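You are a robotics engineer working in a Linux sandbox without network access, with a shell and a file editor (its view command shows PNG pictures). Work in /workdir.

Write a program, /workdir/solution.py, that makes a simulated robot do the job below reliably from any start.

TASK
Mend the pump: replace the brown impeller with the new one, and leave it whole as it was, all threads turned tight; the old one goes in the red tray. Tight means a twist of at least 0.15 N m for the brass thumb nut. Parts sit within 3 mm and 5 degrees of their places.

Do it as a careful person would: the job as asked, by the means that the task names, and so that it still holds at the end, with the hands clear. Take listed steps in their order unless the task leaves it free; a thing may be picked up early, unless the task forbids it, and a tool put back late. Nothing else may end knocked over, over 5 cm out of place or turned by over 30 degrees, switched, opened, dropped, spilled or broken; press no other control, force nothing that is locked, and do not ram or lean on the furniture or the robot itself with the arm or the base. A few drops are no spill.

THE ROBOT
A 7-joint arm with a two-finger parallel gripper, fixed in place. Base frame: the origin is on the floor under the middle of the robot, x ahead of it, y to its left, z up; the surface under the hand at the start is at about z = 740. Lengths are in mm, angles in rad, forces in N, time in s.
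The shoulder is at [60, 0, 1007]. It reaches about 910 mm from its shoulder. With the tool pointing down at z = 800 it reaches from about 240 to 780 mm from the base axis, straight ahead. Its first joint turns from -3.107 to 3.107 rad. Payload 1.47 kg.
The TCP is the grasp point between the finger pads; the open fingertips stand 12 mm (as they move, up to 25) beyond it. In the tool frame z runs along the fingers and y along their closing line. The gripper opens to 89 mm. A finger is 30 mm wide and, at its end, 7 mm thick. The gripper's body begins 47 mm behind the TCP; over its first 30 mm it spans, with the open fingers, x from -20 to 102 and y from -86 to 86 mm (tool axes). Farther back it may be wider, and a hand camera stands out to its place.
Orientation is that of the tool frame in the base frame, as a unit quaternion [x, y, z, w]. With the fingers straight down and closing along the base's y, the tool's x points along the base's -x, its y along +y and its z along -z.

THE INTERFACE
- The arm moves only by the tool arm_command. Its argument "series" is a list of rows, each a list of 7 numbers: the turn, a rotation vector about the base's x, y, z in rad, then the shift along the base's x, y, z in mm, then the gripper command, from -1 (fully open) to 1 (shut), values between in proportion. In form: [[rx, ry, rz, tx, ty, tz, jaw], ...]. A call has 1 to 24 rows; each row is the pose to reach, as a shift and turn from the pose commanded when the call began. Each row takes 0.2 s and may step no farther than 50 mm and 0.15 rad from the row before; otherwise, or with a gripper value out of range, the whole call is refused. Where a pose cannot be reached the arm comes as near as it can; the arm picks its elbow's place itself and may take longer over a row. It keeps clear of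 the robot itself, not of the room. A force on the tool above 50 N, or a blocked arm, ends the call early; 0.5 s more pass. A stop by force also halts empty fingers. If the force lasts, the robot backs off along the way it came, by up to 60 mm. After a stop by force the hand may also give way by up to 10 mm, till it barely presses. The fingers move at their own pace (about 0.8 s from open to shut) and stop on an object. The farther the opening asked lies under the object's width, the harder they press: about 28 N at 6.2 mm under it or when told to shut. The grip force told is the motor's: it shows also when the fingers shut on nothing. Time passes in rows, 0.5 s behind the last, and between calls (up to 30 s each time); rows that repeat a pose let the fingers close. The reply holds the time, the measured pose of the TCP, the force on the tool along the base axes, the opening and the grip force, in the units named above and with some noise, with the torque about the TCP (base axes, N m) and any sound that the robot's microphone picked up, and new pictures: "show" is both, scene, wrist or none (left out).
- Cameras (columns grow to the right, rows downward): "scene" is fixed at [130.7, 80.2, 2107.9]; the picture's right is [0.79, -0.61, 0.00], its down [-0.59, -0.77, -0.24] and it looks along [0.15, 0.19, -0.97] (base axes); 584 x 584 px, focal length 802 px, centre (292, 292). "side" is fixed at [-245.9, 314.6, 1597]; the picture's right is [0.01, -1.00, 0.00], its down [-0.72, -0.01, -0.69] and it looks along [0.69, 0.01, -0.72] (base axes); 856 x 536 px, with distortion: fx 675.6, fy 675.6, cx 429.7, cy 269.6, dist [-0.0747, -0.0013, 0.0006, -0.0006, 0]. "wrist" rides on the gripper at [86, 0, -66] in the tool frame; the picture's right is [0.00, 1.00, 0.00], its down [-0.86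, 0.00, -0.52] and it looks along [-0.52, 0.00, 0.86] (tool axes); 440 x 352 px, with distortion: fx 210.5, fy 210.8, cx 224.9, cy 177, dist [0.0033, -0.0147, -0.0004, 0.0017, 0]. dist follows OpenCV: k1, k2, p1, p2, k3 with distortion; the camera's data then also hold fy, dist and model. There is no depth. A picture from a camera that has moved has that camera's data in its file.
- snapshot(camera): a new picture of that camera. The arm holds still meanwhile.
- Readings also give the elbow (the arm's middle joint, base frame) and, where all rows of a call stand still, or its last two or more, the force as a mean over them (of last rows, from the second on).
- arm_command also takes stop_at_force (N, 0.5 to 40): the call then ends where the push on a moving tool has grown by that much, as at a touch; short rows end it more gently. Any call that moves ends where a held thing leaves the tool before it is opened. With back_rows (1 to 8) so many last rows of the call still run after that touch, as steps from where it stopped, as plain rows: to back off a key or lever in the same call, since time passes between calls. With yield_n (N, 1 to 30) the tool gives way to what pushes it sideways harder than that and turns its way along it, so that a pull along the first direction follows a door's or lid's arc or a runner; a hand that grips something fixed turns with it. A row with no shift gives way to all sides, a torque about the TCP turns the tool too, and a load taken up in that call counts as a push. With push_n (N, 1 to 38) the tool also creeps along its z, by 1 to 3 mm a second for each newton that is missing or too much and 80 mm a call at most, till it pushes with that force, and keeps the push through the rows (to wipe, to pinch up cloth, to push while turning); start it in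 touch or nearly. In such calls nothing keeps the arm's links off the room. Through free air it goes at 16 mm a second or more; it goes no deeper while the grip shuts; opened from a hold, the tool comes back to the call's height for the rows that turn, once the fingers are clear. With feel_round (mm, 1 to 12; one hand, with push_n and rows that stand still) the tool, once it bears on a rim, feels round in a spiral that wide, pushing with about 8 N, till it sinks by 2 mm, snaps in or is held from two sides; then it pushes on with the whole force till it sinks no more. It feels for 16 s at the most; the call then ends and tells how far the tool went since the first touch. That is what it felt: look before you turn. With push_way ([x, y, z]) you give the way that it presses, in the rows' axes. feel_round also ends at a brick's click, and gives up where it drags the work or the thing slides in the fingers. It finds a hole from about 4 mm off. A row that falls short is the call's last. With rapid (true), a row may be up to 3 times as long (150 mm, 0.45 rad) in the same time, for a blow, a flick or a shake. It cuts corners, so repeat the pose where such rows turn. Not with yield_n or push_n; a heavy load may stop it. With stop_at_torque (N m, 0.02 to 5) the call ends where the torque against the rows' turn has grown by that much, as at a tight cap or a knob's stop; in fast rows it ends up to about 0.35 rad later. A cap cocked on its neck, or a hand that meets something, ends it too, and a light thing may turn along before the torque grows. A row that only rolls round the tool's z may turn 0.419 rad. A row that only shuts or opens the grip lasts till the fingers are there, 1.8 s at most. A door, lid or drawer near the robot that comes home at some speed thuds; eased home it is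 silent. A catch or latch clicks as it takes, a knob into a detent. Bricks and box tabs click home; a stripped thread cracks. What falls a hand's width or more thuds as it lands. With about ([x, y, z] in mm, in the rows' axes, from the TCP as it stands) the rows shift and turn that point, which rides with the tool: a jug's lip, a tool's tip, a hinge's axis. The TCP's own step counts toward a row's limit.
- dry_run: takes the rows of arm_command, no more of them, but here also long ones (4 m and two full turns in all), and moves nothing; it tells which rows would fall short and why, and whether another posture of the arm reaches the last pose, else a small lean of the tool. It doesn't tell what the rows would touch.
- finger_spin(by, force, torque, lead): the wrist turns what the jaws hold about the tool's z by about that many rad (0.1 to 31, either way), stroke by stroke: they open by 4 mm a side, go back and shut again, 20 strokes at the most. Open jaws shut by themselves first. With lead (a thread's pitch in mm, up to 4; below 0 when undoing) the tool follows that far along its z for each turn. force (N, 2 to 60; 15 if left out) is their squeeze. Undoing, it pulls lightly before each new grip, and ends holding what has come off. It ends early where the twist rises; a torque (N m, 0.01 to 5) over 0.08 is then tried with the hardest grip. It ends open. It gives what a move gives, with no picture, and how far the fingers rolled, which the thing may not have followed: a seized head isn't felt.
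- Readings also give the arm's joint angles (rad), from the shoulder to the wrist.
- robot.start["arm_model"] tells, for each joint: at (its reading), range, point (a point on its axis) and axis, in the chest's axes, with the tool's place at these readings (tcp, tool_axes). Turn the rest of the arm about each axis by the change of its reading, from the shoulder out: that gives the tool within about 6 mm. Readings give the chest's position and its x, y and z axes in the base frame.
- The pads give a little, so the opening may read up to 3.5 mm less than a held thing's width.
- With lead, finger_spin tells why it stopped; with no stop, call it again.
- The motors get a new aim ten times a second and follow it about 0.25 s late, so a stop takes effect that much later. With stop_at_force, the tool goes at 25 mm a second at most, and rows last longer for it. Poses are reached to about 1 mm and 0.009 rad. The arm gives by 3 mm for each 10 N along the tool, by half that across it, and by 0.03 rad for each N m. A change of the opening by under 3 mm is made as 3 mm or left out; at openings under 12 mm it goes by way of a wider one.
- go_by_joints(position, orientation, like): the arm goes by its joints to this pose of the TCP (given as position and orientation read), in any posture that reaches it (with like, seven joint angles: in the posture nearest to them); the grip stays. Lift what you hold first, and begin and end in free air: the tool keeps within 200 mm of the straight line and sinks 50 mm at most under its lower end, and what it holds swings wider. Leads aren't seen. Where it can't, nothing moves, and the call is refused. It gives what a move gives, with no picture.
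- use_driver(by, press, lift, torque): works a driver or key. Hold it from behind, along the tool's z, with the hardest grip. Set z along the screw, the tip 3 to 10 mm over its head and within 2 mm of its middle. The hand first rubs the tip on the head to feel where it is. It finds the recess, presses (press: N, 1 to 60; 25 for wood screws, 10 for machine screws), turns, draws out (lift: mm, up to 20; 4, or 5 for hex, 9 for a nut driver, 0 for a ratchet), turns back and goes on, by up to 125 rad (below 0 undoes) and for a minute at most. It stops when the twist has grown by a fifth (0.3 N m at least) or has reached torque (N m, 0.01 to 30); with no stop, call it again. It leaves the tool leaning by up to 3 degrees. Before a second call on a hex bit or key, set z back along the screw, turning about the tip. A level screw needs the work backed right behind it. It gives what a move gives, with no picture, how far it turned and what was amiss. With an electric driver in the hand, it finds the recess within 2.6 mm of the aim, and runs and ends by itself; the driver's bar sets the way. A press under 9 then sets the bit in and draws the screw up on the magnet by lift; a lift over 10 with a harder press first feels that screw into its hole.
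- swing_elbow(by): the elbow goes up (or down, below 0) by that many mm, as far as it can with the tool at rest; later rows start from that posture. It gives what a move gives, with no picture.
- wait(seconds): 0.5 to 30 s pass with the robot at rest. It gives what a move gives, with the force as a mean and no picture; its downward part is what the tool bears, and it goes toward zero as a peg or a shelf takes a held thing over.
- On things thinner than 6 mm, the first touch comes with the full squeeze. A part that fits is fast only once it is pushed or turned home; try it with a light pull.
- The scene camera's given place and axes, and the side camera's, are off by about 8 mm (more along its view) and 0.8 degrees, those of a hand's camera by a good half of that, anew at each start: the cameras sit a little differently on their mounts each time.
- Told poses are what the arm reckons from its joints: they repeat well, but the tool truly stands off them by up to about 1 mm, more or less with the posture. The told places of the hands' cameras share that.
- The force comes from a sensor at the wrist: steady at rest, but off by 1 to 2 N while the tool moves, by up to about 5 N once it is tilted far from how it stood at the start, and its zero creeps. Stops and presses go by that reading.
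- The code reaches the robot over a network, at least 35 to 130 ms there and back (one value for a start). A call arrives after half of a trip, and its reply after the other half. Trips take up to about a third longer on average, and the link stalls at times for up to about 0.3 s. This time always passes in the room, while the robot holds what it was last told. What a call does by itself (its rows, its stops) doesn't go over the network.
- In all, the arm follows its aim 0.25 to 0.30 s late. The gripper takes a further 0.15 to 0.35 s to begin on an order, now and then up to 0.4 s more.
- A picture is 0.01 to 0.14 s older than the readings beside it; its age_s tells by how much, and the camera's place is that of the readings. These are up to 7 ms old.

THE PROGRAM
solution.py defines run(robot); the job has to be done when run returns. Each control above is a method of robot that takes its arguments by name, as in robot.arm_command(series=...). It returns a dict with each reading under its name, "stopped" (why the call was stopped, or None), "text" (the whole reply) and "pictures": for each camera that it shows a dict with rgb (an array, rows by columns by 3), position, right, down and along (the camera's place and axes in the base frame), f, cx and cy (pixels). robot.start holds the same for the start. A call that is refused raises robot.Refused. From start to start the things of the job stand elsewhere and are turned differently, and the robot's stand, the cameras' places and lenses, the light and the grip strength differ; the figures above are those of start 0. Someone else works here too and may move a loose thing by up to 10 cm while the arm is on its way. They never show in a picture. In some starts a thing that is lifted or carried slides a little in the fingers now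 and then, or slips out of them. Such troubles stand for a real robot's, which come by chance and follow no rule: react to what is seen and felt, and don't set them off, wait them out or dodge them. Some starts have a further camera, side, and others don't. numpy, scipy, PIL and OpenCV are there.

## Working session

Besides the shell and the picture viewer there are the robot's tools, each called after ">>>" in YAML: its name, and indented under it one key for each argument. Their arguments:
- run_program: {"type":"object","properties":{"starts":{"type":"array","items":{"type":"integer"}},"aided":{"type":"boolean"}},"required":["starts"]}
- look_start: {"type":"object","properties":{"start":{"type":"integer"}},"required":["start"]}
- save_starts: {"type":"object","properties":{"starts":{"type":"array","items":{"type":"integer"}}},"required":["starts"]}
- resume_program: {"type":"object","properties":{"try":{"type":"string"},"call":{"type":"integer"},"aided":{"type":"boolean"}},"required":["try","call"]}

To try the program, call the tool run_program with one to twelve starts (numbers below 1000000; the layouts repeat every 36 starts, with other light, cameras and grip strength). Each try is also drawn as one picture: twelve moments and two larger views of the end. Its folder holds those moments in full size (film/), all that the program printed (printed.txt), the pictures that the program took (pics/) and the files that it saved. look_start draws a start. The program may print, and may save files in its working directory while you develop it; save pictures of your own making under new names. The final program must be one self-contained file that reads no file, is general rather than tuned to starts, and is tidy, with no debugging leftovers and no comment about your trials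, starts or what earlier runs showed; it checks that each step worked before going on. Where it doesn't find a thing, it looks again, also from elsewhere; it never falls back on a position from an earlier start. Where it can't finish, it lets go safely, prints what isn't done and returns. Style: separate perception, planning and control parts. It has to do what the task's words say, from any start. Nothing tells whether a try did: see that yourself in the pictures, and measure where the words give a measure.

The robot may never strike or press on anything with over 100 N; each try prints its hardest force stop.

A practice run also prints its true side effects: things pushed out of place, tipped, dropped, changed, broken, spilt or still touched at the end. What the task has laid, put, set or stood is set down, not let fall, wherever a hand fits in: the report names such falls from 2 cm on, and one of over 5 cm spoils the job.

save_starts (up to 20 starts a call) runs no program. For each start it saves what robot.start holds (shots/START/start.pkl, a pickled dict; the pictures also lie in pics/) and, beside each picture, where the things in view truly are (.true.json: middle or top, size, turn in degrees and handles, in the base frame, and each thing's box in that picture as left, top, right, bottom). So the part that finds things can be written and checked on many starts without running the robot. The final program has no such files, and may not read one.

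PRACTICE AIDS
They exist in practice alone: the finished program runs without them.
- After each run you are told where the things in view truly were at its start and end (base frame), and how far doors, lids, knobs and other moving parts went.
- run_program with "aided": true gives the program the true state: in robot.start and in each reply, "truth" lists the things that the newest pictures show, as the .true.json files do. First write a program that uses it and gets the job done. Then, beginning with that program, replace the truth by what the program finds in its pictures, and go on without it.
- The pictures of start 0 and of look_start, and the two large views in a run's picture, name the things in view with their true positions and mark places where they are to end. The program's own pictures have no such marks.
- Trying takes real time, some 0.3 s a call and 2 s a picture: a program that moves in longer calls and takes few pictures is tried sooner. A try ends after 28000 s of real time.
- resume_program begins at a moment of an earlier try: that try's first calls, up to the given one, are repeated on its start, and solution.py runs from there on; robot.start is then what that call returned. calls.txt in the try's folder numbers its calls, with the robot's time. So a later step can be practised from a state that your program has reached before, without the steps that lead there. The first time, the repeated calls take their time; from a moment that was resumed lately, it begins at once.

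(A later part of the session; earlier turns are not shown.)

>>> run_program:
  starts: [110,111,112,113,114,115,116,117]
  aided: true

```text
start 110: the program ran to its end; ended at 2610 s after 876 calls; force stops 0; side effects: pump nut1 on the floor; picture: runs/037_start110/film.png
truly, at the start (base frame, mm): grey pump cover middle [322.0, 463.0, 878.0], turned -45.0 degrees; new impeller middle [278.0, 356.0, 761.0], turned 151.0 degrees; brass thumb nut middle [282.0, 503.0, 878.0], turned -45.0 degrees; brass thumb nut middle [361.0, 424.0, 878.0], turned -45.0 degrees; black strainer middle [322.0, 463.0, 887.0], turned -45.0 degrees; pump scrap top [491.0, 378.0, 750.0], turned -45.0 degrees
truly, at the end (base frame, mm): grey pump cover middle [321.0, 466.0, 878.0], turned -45.0 degrees; new impeller middle [321.0, 466.0, 866.0], turned 15.0 degrees; brass thumb nut middle [281.0, 505.0, 878.0], turned 130.0 degrees; brass thumb nut middle [1232.0, -1428.0, 12.0], turned 28.0 degrees; black strainer middle [169.0, 496.0, 762.0], turned 35.0 degrees; brown impeller middle [504.0, 366.0, 765.0], turned -36.0 degrees; pump scrap top [492.0, 379.0, 750.0], turned -45.0 degrees; red tray middle [492.0, 379.0, 755.0], turned -45.0 degrees
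While trying to take off the first nut: DROP [126. -20. 139.] 0.5.
While trying to take off the second nut: DROP [-64.   2. 189.] 0.5.
While trying to screw on the second nut: DROP [ 20.  19. 199.] -0.3.
While trying to screw on the first nut: DROP [ 95.  -5. 190.] -0.7.
While trying to screw on the first nut: the part slipped out of the fingers.
While trying to screw on the first nut: the thumb nut is not to be seen.
While trying to screw on the first nut: the thumb nut is not where it was.
While trying to screw on the first nut: the thumb nut is not to be seen.
While trying to screw on the first nut: the thumb nut is not where it was.
While trying to screw on the first nut: the thumb nut is not where it was.
While trying to screw on the first nut: the thumb nut is not where it was.
While trying to screw on the first nut: the thumb nut is not to be seen.
While trying to screw on the first nut: the thumb nut is not to be seen.
While trying to screw on the first nut: the thumb nut is not to be seen.
While trying to screw on the first nut: the thumb nut is not to be seen.
While trying to screw on the first nut: the thumb nut is not to be seen.
While trying to screw on the first nut: the thumb nut is not to be seen.
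While trying to screw on the first nut: the thumb nut is not to be seen.
While trying to screw on the first nut: the thumb nut is not to be seen.
Not done: screw on the first nut; put the pump back in its place; press on the strainer; see that the brown impeller is in the red tray

start 111: the program ran to its end; ended at 1908 s after 623 calls; force stops 0; side effects: pump worn was dropped, not set down; picture: runs/037_start111/film.png
truly, at the start (base frame, mm): grey pump cover middle [357.0, 499.0, 878.0], turned -45.0 degrees; new impeller middle [384.0, 327.0, 761.0], turned -46.0 degrees; brass thumb nut middle [317.0, 538.0, 878.0], turned -45.0 degrees; brass thumb nut middle [397.0, 459.0, 878.0], turned -45.0 degrees; black strainer middle [357.0, 499.0, 887.0], turned -45.0 degrees; pump scrap top [527.0, 414.0, 750.0], turned -45.0 degrees; blue cooler pump middle [363.0, 505.0, 814.0], turned -45.0 degrees; grey tray middle [385.0, 470.0, 747.0], turned -45.0 degrees
truly, at the end (base frame, mm): grey pump cover middle [172.0, 667.0, 752.0], turned 35.0 degrees; new impeller middle [382.0, 326.0, 761.0], turned -48.0 degrees; brass thumb nut middle [264.0, 612.0, 753.0], turned -146.0 degrees; brass thumb nut middle [445.0, 375.0, 753.0], turned 134.0 degrees; black strainer middle [574.0, 208.0, 756.0], turned 158.0 degrees; brown impeller middle [450.0, 479.0, 771.0], turned -127.0 degrees; pump scrap top [527.0, 414.0, 750.0], turned -45.0 degrees; red tray middle [527.0, 414.0, 755.0], turned -45.0 degrees; blue cooler pump middle [362.0, 505.0, 814.0], turned -45.0 degrees; grey tray middle [385.0, 470.0, 747.0], turned -45.0 degrees; pump leaflet middle [603.0, 701.0, 873.0], turned -41.0 degrees
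While trying to take off the strainer: DROP [102. -25. 192.] -0.4.
While trying to put the brown impeller in the red tray: DROP [ 67.   1. 199.] 0.6.
While trying to put the brown impeller in the red tray: the brown impeller is not to be seen.
While trying to put the brown impeller in the red tray: the brown impeller is not where it was.
While trying to put the brown impeller in the red tray: the brown impeller is not where it was.
While trying to put the brown impeller in the red tray: the brown impeller is not to be seen.
While trying to put the brown impeller in the red tray: the brown impeller is not to be seen.
While trying to put the brown impeller in the red tray: the brown impeller is not where it was.
While trying to put the brown impeller in the red tray: the brown impeller is not where it was.
While trying to put the brown impeller in the red tray: the brown impeller is not to be seen.
While trying to put the brown impeller in the red tray: the brown impeller is not where it was.
While trying to put the brown impeller in the red tray: the brown impeller is not to be seen.
While trying to put the brown impeller in the red tray: the brown impeller is not where it was.
While trying to put the brown impeller in the red tray: the brown impeller is not to be seen.
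While trying to put the brown impeller in the red tray: the brown impeller is not where it was.
While trying to put the brown impeller in the red tray: the brown impeller is not to be seen.
While trying to put the brown impeller in the red tray: the brown impeller is not where it was.
Not done: put the brown impeller in the red tray; press on the new impeller; put on the cover; screw on the second nut; screw on the first nut; put the pump back in its place; press on the strainer; see that the brown impeller is in the red tray

start 112: the program ran to its end; ended at 997 s after 364 calls; force stops 0; side effects: none; picture: runs/037_start112/film.png
truly, at the start (base frame, mm): grey pump cover middle [357.0, 569.0, 878.0], turned -45.0 degrees; new impeller middle [400.0, 378.0, 761.0], turned 16.0 degrees; brass thumb nut middle [317.0, 609.0, 878.0], turned -45.0 degrees; brass thumb nut middle [397.0, 530.0, 878.0], turned -45.0 degrees; black strainer middle [357.0, 569.0, 887.0], turned -45.0 degrees; pump scrap top [513.0, 475.0, 750.0], turned 57.0 degrees; blue cooler pump middle [363.0, 576.0, 814.0], turned -45.0 degrees; grey tray middle [385.0, 541.0, 747.0], turned -45.0 degrees
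truly, at the end (base frame, mm): grey pump cover middle [357.0, 569.0, 878.0], turned -45.0 degrees; new impeller middle [400.0, 378.0, 761.0], turned 16.0 degrees; brass thumb nut middle [317.0, 609.0, 878.0], turned -45.0 degrees; brass thumb nut middle [397.0, 530.0, 878.0], turned -45.0 degrees; black strainer middle [423.0, 460.0, 772.0], turned 119.0 degrees; brown impeller middle [357.0, 569.0, 866.0], turned -45.0 degrees; pump scrap top [515.0, 475.0, 750.0], turned 57.0 degrees; red tray middle [515.0, 475.0, 755.0], turned 57.0 degrees; blue cooler pump middle [363.0, 576.0, 814.0], turned -45.0 degrees; grey tray middle [385.0, 541.0, 747.0], turned -45.0 degrees; pump leaflet middle [574.0, 755.0, 873.0], turned -49.0 degrees
While trying to take off the strainer: DROP [107.  -2. 192.] 0.4.
While trying to take off the strainer: the strainer is not where it was.
While trying to take off the strainer: the strainer is not to be seen.
While trying to take off the strainer: the strainer is not where it was.
While trying to take off the strainer: the strainer is not to be seen.
While trying to take off the strainer: the strainer is not where it was.
While trying to take off the strainer: the strainer is not to be seen.
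While trying to take off the strainer: the strainer is not where it was.
While trying to take off the strainer: the strainer is not to be seen.
While trying to take off the strainer: the strainer is not where it was.
While trying to take off the strainer: the strainer is not to be seen.
While trying to take off the strainer: the strainer is not where it was.
While trying to take off the strainer: the strainer is not to be seen.
While trying to take off the strainer: the strainer is not where it was.
While trying to take off the strainer: the strainer is not to be seen.
While trying to take off the strainer: the strainer is not where it was.
Not done: take off the strainer; take off the first nut; take off the second nut; take off the cover; put the brown impeller in the red tray; press on the new impeller; put on the cover; screw on the second nut; screw on the first nut; put the pump back in its place; press on the strainer; see that the brown impeller is in the red tray

start 113: the program ran to its end; ended at 3330 s after 1085 calls; force stops 0; side effects: pump strainer on the floor; picture: runs/037_start113/film.png
truly, at the start (base frame, mm): grey pump cover middle [322.0, 463.0, 878.0], turned -45.0 degrees; new impeller middle [390.0, 263.0, 761.0], turned 144.0 degrees; brass thumb nut middle [282.0, 503.0, 878.0], turned -45.0 degrees; brass thumb nut middle [361.0, 424.0, 878.0], turned -45.0 degrees; black strainer middle [322.0, 463.0, 887.0], turned -45.0 degrees; pump scrap top [491.0, 378.0, 750.0], turned -45.0 degrees
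truly, at the end (base frame, mm): grey pump cover middle [323.0, 464.0, 878.0], turned -44.0 degrees; new impeller middle [323.0, 464.0, 866.0], turned 76.0 degrees; brass thumb nut middle [282.0, 503.0, 878.0], turned -74.0 degrees; brass thumb nut middle [363.0, 425.0, 878.0], turned -105.0 degrees; black strainer middle [-2594.0, 2216.0, 26.0], turned 136.0 degrees; brown impeller middle [494.0, 377.0, 765.0], turned -45.0 degrees; pump scrap top [492.0, 379.0, 750.0], turned -45.0 degrees; red tray middle [492.0, 379.0, 755.0], turned -45.0 degrees
While trying to take off the first nut: DROP [118. -17. 160.] 0.4.
While trying to take off the second nut: DROP [-101.   -3.  179.] 0.4.
While trying to take off the second nut: the part slipped out of the fingers.
While trying to press on the new impeller: DROP [ 26. -13. 199.] -0.7.
While trying to screw on the second nut: DROP [130. -21. 139.] -0.3.
While trying to screw on the first nut: DROP [ 84.   9. 189.] -0.6.
While trying to screw on the first nut: the fingers closed to 27.4 mm, not on the part.
While trying to press on the strainer: DROP [-33. -22. 202.] -0.6.
While trying to press on the strainer: the strainer is not to be seen.
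While trying to press on the strainer: the strainer is not to be seen.
While trying to press on the strainer: the strainer is not to be seen.
While trying to press on the strainer: the strainer is not to be seen.
While trying to press on the strainer: the strainer is not to be seen.
While trying to press on the strainer: the strainer is not to be seen.
While trying to press on the strainer: the strainer is not to be seen.
While trying to press on the strainer: the strainer is not to be seen.
While trying to press on the strainer: the strainer is not to be seen.
While trying to press on the strainer: the strainer is not to be seen.
While trying to press on the strainer: the strainer is not to be seen.
While trying to press on the strainer: the strainer is not to be seen.
While trying to press on the strainer: the strainer is not to be seen.
While trying to press on the strainer: the strainer is not to be seen.
While trying to press on the strainer: the strainer is not to be seen.
Not done: press on the strainer; see that the brown impeller is in the red tray

start 114: the program ran to its end; ended at 2838 s after 921 calls; force stops 0; side effects: none; picture: runs/037_start114/film.png
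truly, at the start (base frame, mm): grey pump cover middle [322.0, 605.0, 878.0], turned -45.0 degrees; new impeller middle [372.0, 421.0, 761.0], turned 148.0 degrees; brass thumb nut middle [282.0, 644.0, 878.0], turned -45.0 degrees; brass thumb nut middle [361.0, 565.0, 878.0], turned -45.0 degrees; black strainer middle [322.0, 605.0, 887.0], turned -45.0 degrees; pump scrap top [491.0, 520.0, 750.0], turned -45.0 degrees
truly, at the end (base frame, mm): grey pump cover middle [322.0, 604.0, 878.0], turned -45.0 degrees; new impeller middle [372.0, 421.0, 761.0], turned 148.0 degrees; brass thumb nut middle [450.0, 653.0, 757.0], turned 145.0 degrees; brass thumb nut middle [526.0, 281.0, 747.0], turned -165.0 degrees; black strainer middle [641.0, 345.0, 756.0], turned 158.0 degrees; brown impeller middle [322.0, 604.0, 866.0], turned -45.0 degrees; pump scrap top [491.0, 520.0, 750.0], turned -45.0 degrees; red tray middle [491.0, 520.0, 755.0], turned -45.0 degrees
While trying to take off the strainer: DROP [124. -30. 192.] 0.5.
While trying to take off the strainer: the fingers closed to 58.9 mm, not on the part.
While trying to take off the strainer: the fingers closed to 57.3 mm, not on the part.
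While trying to take off the strainer: the fingers closed to 58.9 mm, not on the part.
While trying to take off the strainer: the fingers closed to 57.3 mm, not on the part.
While trying to take off the strainer: the fingers closed to 57.9 mm, not on the part.
While trying to take off the strainer: the fingers closed to 59.2 mm, not on the part.
While trying to take off the first nut: DROP [124. -20. 159.] -0.3.
While trying to take off the second nut: DROP [-64. -21. 189.] 0.6.
While trying to take off the second nut: the thumb nut is not where it was.
While trying to take off the second nut: the thumb nut is not to be seen.
While trying to take off the second nut: the thumb nut is not where it was.
While trying to take off the second nut: the thumb nut is not to be seen.
While trying to take off the second nut: the thumb nut is not where it was.
While trying to take off the second nut: the thumb nut is not to be seen.
While trying to take off the second nut: the thumb nut is not where it was.
While trying to take off the second nut: the thumb nut is not to be seen.
While trying to take off the second nut: the thumb nut is not where it was.
While trying to take off the second nut: the thumb nut is not where it was.
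While trying to take off the second nut: the thumb nut is not to be seen.
While trying to take off the second nut: the thumb nut is not where it was.
While trying to take off the second nut: the thumb nut is not to be seen.
While trying to take off the second nut: the thumb nut is not where it was.
While trying to take off the second nut: the thumb nut is not to be seen.
Not done: take off the second nut; take off the cover; put the brown impeller in the red tray; press on the new impeller; put on the cover; screw on the second nut; screw on the first nut; put the pump back in its place; press on the strainer; see that the brown impeller is in the red tray

start 115: the program ran to its end; ended at 1094 s after 414 calls; force stops 0; side effects: pump strainer on the floor; picture: runs/037_start115/film.png
truly, at the start (base frame, mm): grey pump cover middle [286.0, 640.0, 878.0], turned -45.0 degrees; new impeller middle [385.0, 450.0, 761.0], turned -89.0 degrees; brass thumb nut middle [247.0, 680.0, 878.0], turned -45.0 degrees; brass thumb nut middle [326.0, 600.0, 878.0], turned -45.0 degrees; black strainer middle [286.0, 640.0, 887.0], turned -45.0 degrees; pump scrap top [456.0, 555.0, 750.0], turned -45.0 degrees
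truly, at the end (base frame, mm): grey pump cover middle [286.0, 640.0, 878.0], turned -45.0 degrees; new impeller middle [385.0, 450.0, 761.0], turned -89.0 degrees; brass thumb nut middle [247.0, 680.0, 878.0], turned -45.0 degrees; brass thumb nut middle [326.0, 600.0, 878.0], turned -45.0 degrees; black strainer middle [-437.0, -147.0, 32.0], turned 69.0 degrees; brown impeller middle [286.0, 640.0, 866.0], turned -45.0 degrees; pump scrap top [456.0, 555.0, 750.0], turned -45.0 degrees; red tray middle [456.0, 555.0, 755.0], turned -45.0 degrees
While trying to take off the strainer: DROP [113. -37. 192.] -0.3.
While trying to take off the strainer: the strainer is not to be seen.
While trying to take off the strainer: the strainer is not to be seen.
While trying to take off the strainer: the strainer is not to be seen.
While trying to take off the strainer: the strainer is not to be seen.
While trying to take off the strainer: the strainer is not to be seen.
While trying to take off the strainer: the strainer is not to be seen.
While trying to take off the strainer: the strainer is not to be seen.
While trying to take off the strainer: the strainer is not to be seen.
While trying to take off the strainer: the strainer is not to be seen.
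While trying to take off the strainer: the strainer is not to be seen.
While trying to take off the strainer: the strainer is not to be seen.
While trying to take off the strainer: the strainer is not to be seen.
While trying to take off the strainer: the strainer is not to be seen.
While trying to take off the strainer: the strainer is not to be seen.
While trying to take off the strainer: the strainer is not to be seen.
Not done: take off the strainer; take off the first nut; take off the second nut; take off the cover; put the brown impeller in the red tray; press on the new impeller; put on the cover; screw on the second nut; screw on the first nut; put the pump back in its place; press on the strainer; see that the brown impeller is in the red tray

start 116: the program ran to its end; ended at 3046 s after 951 calls; force stops 0; side effects: none; picture: runs/037_start116/film.png
truly, at the start (base frame, mm): grey pump cover middle [392.0, 463.0, 878.0], turned -45.0 degrees; new impeller middle [484.0, 240.0, 761.0], turned 37.0 degrees; brass thumb nut middle [353.0, 503.0, 878.0], turned -45.0 degrees; brass thumb nut middle [432.0, 424.0, 878.0], turned -45.0 degrees; black strainer middle [392.0, 463.0, 887.0], turned -45.0 degrees; pump scrap top [562.0, 378.0, 750.0], turned -45.0 degrees; blue cooler pump middle [399.0, 470.0, 814.0], turned -45.0 degrees; grey tray middle [421.0, 435.0, 747.0], turned -45.0 degrees; red tray middle [562.0, 378.0, 755.0], turned -45.0 degrees
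truly, at the end (base frame, mm): grey pump cover middle [394.0, 468.0, 878.0], turned 133.0 degrees; new impeller middle [395.0, 468.0, 866.0], turned -110.0 degrees; brass thumb nut middle [356.0, 509.0, 878.0], turned -114.0 degrees; brass thumb nut middle [433.0, 427.0, 878.0], turned 159.0 degrees; black strainer middle [394.0, 468.0, 887.0], turned 162.0 degrees; brown impeller middle [564.0, 378.0, 765.0], turned -45.0 degrees; pump scrap top [563.0, 379.0, 750.0], turned -45.0 degrees; red tray middle [563.0, 379.0, 755.0], turned -45.0 degrees; blue cooler pump middle [401.0, 474.0, 814.0], turned -47.0 degrees; grey tray middle [421.0, 435.0, 747.0], turned -45.0 degrees; pump leaflet middle [640.0, 635.0, 873.0], turned -50.0 degrees
While trying to take off the strainer: DROP [ 85. -48. 192.] 0.5.
While trying to take off the strainer: the fingers closed to 56.4 mm, not on the part.
While trying to take off the second nut: DROP [-97. -19. 179.] 0.5.
While trying to press on the new impeller: DROP [ 73. -28. 199.] 0.4.
While trying to put on the cover: the pump is not where it was.
While trying to put on the cover: the pump is not where it was.
While trying to put on the cover: the pump is not where it was.
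While trying to put on the cover: the pump is not where it was.
While trying to put on the cover: the pump is not where it was.
While trying to put on the cover: the pump is not where it was.
While trying to put on the cover: the pump is not where it was.
While trying to put on the cover: the pump is not where it was.
While trying to screw on the second nut: DROP [-129.   17.   89.] -0.3.
While trying to screw on the first nut: DROP [110. -14. 169.] 0.5.

start 117: the program ran to its end; ended at 1120 s after 422 calls; force stops 0; side effects: pump strainer on the floor; picture: runs/037_start117/film.png
truly, at the start (base frame, mm): grey pump cover middle [286.0, 569.0, 878.0], turned -45.0 degrees; new impeller middle [331.0, 375.0, 761.0], turned -138.0 degrees; brass thumb nut middle [247.0, 609.0, 878.0], turned -45.0 degrees; brass thumb nut middle [326.0, 530.0, 878.0], turned -45.0 degrees; black strainer middle [286.0, 569.0, 887.0], turned -45.0 degrees; pump scrap top [424.0, 472.0, 750.0], turned -45.0 degrees; red tray middle [424.0, 472.0, 755.0], turned -45.0 degrees
truly, at the end (base frame, mm): grey pump cover middle [286.0, 569.0, 878.0], turned -45.0 degrees; new impeller middle [331.0, 375.0, 761.0], turned -138.0 degrees; brass thumb nut middle [247.0, 609.0, 878.0], turned -45.0 degrees; brass thumb nut middle [326.0, 530.0, 878.0], turned -45.0 degrees; black strainer middle [-550.0, 1210.0, 31.0], turned -50.0 degrees; brown impeller middle [286.0, 569.0, 866.0], turned -45.0 degrees; pump scrap top [424.0, 472.0, 750.0], turned -45.0 degrees; red tray middle [424.0, 472.0, 755.0], turned -45.0 degrees
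While trying to take off the strainer: DROP [-49. -34. 202.] -0.1.
While trying to take off the strainer: the strainer is not to be seen.
While trying to take off the strainer: the strainer is not to be seen.
While trying to take off the strainer: the strainer is not to be seen.
While trying to take off the strainer: the strainer is not to be seen.
While trying to take off the strainer: the strainer is not to be seen.
While trying to take off the strainer: the strainer is not where it was.
While trying to take off the strainer: the strainer is not to be seen.
While trying to take off the strainer: the strainer is not where it was.
While trying to take off the strainer: the strainer is not to be seen.
While trying to take off the strainer: the strainer is not to be seen.
While trying to take off the strainer: the strainer is not to be seen.
While trying to take off the strainer: the strainer is not to be seen.
While trying to take off the strainer: the strainer is not to be seen.
While trying to take off the strainer: the strainer is not to be seen.
While trying to take off the strainer: the strainer is not to be seen.
Not done: take off the strainer; take off the first nut; take off the second nut; take off the cover; put the brown impeller in the red tray; press on the new impeller; put on the cover; screw on the second nut; screw on the first nut; put the pump back in its place; press on the strainer; see that the brown impeller is in the red tray
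```

```bash
cd /workdir; for s in 111 112 114 116; do echo == $s; grep "TRUE\|PRINT\| rest " runs/037_start$s/trace.txt | awk '/DROP/{f=1} f' | sed 's/While trying to //; s/  */ /g; s/ e=.*S=/ S=/' | uniq | head -${N:-22} | cut -c1-110; done
```

```text
== 111
PRINT take off the strainer: DROP [102. -25. 192.] -0.4.
 TRUE black strainer [513. 322. 772.] -134.0 90
 TRUE brown impeller [357. 499. 866.] -45.0 0
 rest t90 [513.33 322.13 746.3 ] yaw=135.4 tilt=0.1 S=0.72 E=33
 rest t0 [507.18 325.86 743.52] yaw=136.5 tilt=2.2 S=0.35 E=-24
 TRUE black strainer [587. 222. 815.] 106.0 31
 TRUE black strainer [573. 207. 756.] 86.0 0
 rest t0 [572.18 206.67 739.03] yaw=61.7 tilt=0.5 S=0.87 E=44
 rest t180 [572.16 206.63 738.5 ] yaw=61.7 tilt=0.6 S=0.66 E=29
 TRUE black strainer [573. 207. 804.] 158.0 0
 TRUE brass thumb nut [445. 375. 796.] 134.0 0
 TRUE brass thumb nut [445. 375. 753.] 134.0 0
 TRUE brass thumb nut [317. 538. 878.] -45.0 0
 TRUE brass thumb nut [265. 611. 795.] -146.0 1
 TRUE brass thumb nut [264. 612. 753.] -146.0 0
 TRUE brass thumb nut [445. 375. 753.] 134.0 0
 TRUE grey pump cover [173. 667. 800.] 36.0 0
 TRUE grey pump cover [172. 667. 752.] 35.0 0
PRINT put the brown impeller in the red tray: DROP [ 67. 1. 199.] 0.6.
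 TRUE brown impeller [450. 479. 771.] -127.0 92
PRINT put the brown impeller in the red tray: the brown impeller is not to be seen.
 rest t131 [431.01 464.13 735.14] yaw=-18.9 tilt=19.3 S=0.35 E=-20
== 112
PRINT take off the strainer: DROP [107. -2. 192.] 0.4.
 TRUE black strainer [423. 460. 772.] 119.0 150
 TRUE brown impeller [357. 569. 866.] -45.0 0
 rest t90 [423.88 449.77 740.64] yaw=75.1 tilt=1.1 S=0.46 E=-12
 rest t0 [424.06 458.32 743.05] yaw=-45.0 tilt=4.7 S=0.36 E=-21
PRINT take off the strainer: the strainer is not where it was.
PRINT take off the strainer: the strainer is not to be seen.
 rest t0 [420.9 452.81 745.29] yaw=-43.7 tilt=16.3 S=0.37 E=-19
 rest t90 [425.17 457.27 754.44] yaw=-36.1 tilt=3.7 S=0.26 E=-32
PRINT take off the strainer: the strainer is not where it was.
PRINT take off the strainer: the strainer is not to be seen.
 rest t90 [430.2 445.65 742.68] yaw=76.4 tilt=16.2 S=0.52 E=-5
 rest t0 [424.21 457.93 743.18] yaw=-45.0 tilt=4.8 S=0.39 E=-17
PRINT take off the strainer: the strainer is not where it was.
PRINT take off the strainer: the strainer is not to be seen.
 rest t0 [421.74 451.79 743.97] yaw=-43.9 tilt=16.5 S=0.46 E=-9
 rest t90 [422.03 458.8 752.31] yaw=-38.8 tilt=0.1 S=0.29 E=-29
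PRINT take off the strainer: the strainer is not where it was.
PRINT take off the strainer: the strainer is not to be seen.
 rest t90 [433.91 446.07 742.98] yaw=94.3 tilt=19.1 S=0.40 E=-19
 rest t0 [425.38 457.7 741.66] yaw=-44.9 tilt=1.8 S=0.28 E=-23
PRINT take off the strainer: the strainer is not where it was.
== 114
PRINT take off the strainer: DROP [124. -30. 192.] 0.5.
 TRUE black strainer [423. 630. 771.] 3.0 90
 TRUE brown impeller [322. 605. 866.] -45.0 0
 rest t90 [423.36 630.83 745.93] yaw=-87.1 tilt=1.9 S=0.73 E=35
 rest t0 [423.67 629.86 744.03] yaw=-87.1 tilt=3.2 S=0.36 E=-26
 rest t90 [423.24 631.38 745.72] yaw=-87.6 tilt=1.7 S=0.74 E=37
 rest t0 [423.37 629.08 744.16] yaw=-88.2 tilt=2.2 S=0.32 E=-32
 rest t90 [423.09 632.08 745.67] yaw=-88.0 tilt=1.6 S=0.75 E=40
 rest t0 [422.42 630.88 746.16] yaw=-88.4 tilt=2.2 S=0.36 E=-27
 TRUE black strainer [434. 634. 772.] 4.0 90
 rest t90 [434.63 633.95 746.55] yaw=-85.1 tilt=1.9 S=0.70 E=14
 rest t0 [423.8 638.21 742.38] yaw=93.5 tilt=2.3 S=0.44 E=-11
PRINT take off the strainer: the fingers closed to 58.9 mm, not on the part.
 rest t90 [433.81 633.99 746.33] yaw=-85.1 tilt=1.3 S=0.78 E=23
 rest t0 [422.63 637.55 742.99] yaw=93.5 tilt=1.7 S=0.39 E=-16
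PRINT take off the strainer: the fingers closed to 57.3 mm, not on the part.
 rest t90 [433.7 634.9 746.17] yaw=-85.7 tilt=0.9 S=0.84 E=28
 rest t0 [436.07 646.19 748.1 ] yaw=93.7 tilt=6.3 S=0.39 E=-15
PRINT take off the strainer: the fingers closed to 58.9 mm, not on the part.
 rest t90 [434.05 634.27 746.22] yaw=-85.4 tilt=1.5 S=0.79 E=23
 rest t0 [433.57 644.83 747.89] yaw=93.5 tilt=1.9 S=0.39 E=-16
PRINT take off the strainer: the fingers closed to 57.3 mm, not on the part.
== 116
PRINT take off the strainer: DROP [ 85. -48. 192.] 0.5.
 TRUE black strainer [429. 347. 772.] 131.0 90
 TRUE brown impeller [392. 463. 866.] -45.0 0
 rest t90 [429.64 346.45 746. ] yaw=41.1 tilt=0.9 S=0.79 E=42
 rest t0 [434. 350.74 743.11] yaw=41.4 tilt=3.8 S=0.40 E=-20
PRINT take off the strainer: the fingers closed to 56.4 mm, not on the part.
 rest t90 [428.96 346.66 746.27] yaw=41.8 tilt=2.2 S=0.76 E=38
 rest t0 [438.54 353.89 741.56] yaw=41.3 tilt=2.5 S=0.39 E=-22
 TRUE black strainer [633. 176. 815.] 135.0 32
 TRUE black strainer [624. 161. 756.] 110.0 0
 rest t0 [623.81 161. 739.04] yaw=80.6 tilt=0.9 S=0.86 E=43
 rest t180 [623.84 161.03 738.54] yaw=80.6 tilt=0.7 S=0.64 E=23
 TRUE black strainer [625. 164. 805.] 163.0 0
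 TRUE brass thumb nut [481. 340. 795.] 127.0 1
 TRUE brass thumb nut [481. 336. 753.] 127.0 0
 TRUE brass thumb nut [353. 503. 878.] -45.0 0
PRINT take off the second nut: DROP [-97. -19. 179.] 0.5.
 TRUE brass thumb nut [310. 612. 756.] 163.0 26
 rest t52 [315.3 609.8 746.31] yaw=-7.1 tilt=25.6 S=0.90 E=41
 rest t0 [308.32 611.53 748.62] yaw=-5.4 tilt=24.1 S=0.93 E=35
 TRUE brass thumb nut [253. 642. 796.] -157.0 14
 TRUE brass thumb nut [481. 336. 753.] 127.0 0
```

```bash
cd /workdir; ls; ls -d runs/* 2>/dev/null | tail -5; wc -l src/*.py; cat dev/build.sh; cat dev/t.sh; cat dev/ev2.sh
```

```text
dev
pics
runs
shots
solution.py
src
src_018
src_023
src_026
src_028
src_030
src_035
start0
tools_list.py
runs/037_start113
runs/037_start114
runs/037_start115
runs/037_start116
runs/037_start117
  650 src/a_perception.py
  292 src/b_planning.py
  902 src/c_control.py
 1844 total
#!/bin/bash
# build.sh final | build.sh dev [stop_step] [resume_dir resume_step] ; EXTRA=file appends an experiment
cd /workdir
cat src/a_perception.py src/b_planning.py src/c_control.py > dev/sol.py
if [ "$1" = final ]; then cp dev/sol.py solution.py; else
 R=None; [ -n "$3" ] && R="('$3',$4)"
 { cat dev/sol.py; [ -n "$EXTRA" ] && cat $EXTRA; echo; echo "_RESUME=$R; _STOP=${2:-99}"; cat dev/harness.py; } > solution.py
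 [ -n "$3" ] && grep "== STEP $4 " runs/$3/trace.txt
fi
python3 -c "import ast;ast.parse(open('/workdir/solution.py').read())" && wc -l dev/sol.py
#!/bin/bash
# t.sh run from_call to_call : compact trace by call numbers
awk -v a="$2" -v b="$3" '/^[0-9]+ /{n=$1} n>=a && n<=b' runs/$1/trace.txt | grep -v "fit refit\| locate\| PIC " | sed 's/STOP stopped in row \([0-9]*\): the force on the tool changed.*asked; th/STOP\1 /; s/stop_at_force/saf/; s/ tl=0\.[0-5]//; s/ Tz=[^ ]*//; s/ t=[0-9.]*//; s/  */ /g; s/^\([0-9]*\) [a-z_]*\.\([a-z_]*\.[a-z_]*\)/\1 \2/; s/, /,/g; s/'"'"'//g; s/out of reach,approached as far as the arm can/SHORT/; s/|* *stops so far: [0-9]*//; s/m\[[^]]*\]//; s/\(\.[0-9]\)[0-9]*\([] ]\)/\1\2/g' | cut -c1-${W:-170}
#!/bin/bash
# ev2.sh run from_step : events incl. truth above the pump, with call numbers
awk -v s="$2" '/^===== STEP/{k=$3} /^[0-9]+ /{n=$1} k>=s && /STEP|PRINT|  rest|TRUE|Error|REFUSED/{ if(/  rest/){if(p)next;p=1}else p=0; if(/TRUE/ && $NF<3 && /(9[0-9][0-9]|878|887|866|814)\.\]/)next; if(/TRUE/&&/(leaflet|tray|scrap|cover)/)next; if(/PRINT|rest/)print n":"$0; else print}' runs/$1/trace.txt | sed 's/  */ /g; s/===== //; s/after call.*$//; s/\(\.[0-9]\)[0-9]\([] ]\)/\1\2/g; s/PRINT While trying to [^:]*://; s/brass thumb //; s/ e=.* S=/ S=/; s/the fingers met something on their way.*/MET/; s/the [a-z ]* is not where it was./NW/; s/\. / /g; s/\.\]/]/' | cut -c1-100 | awk '/STEP/{printf "\n%s",$0;next}{printf " |%s",$0}END{print ""}'
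```

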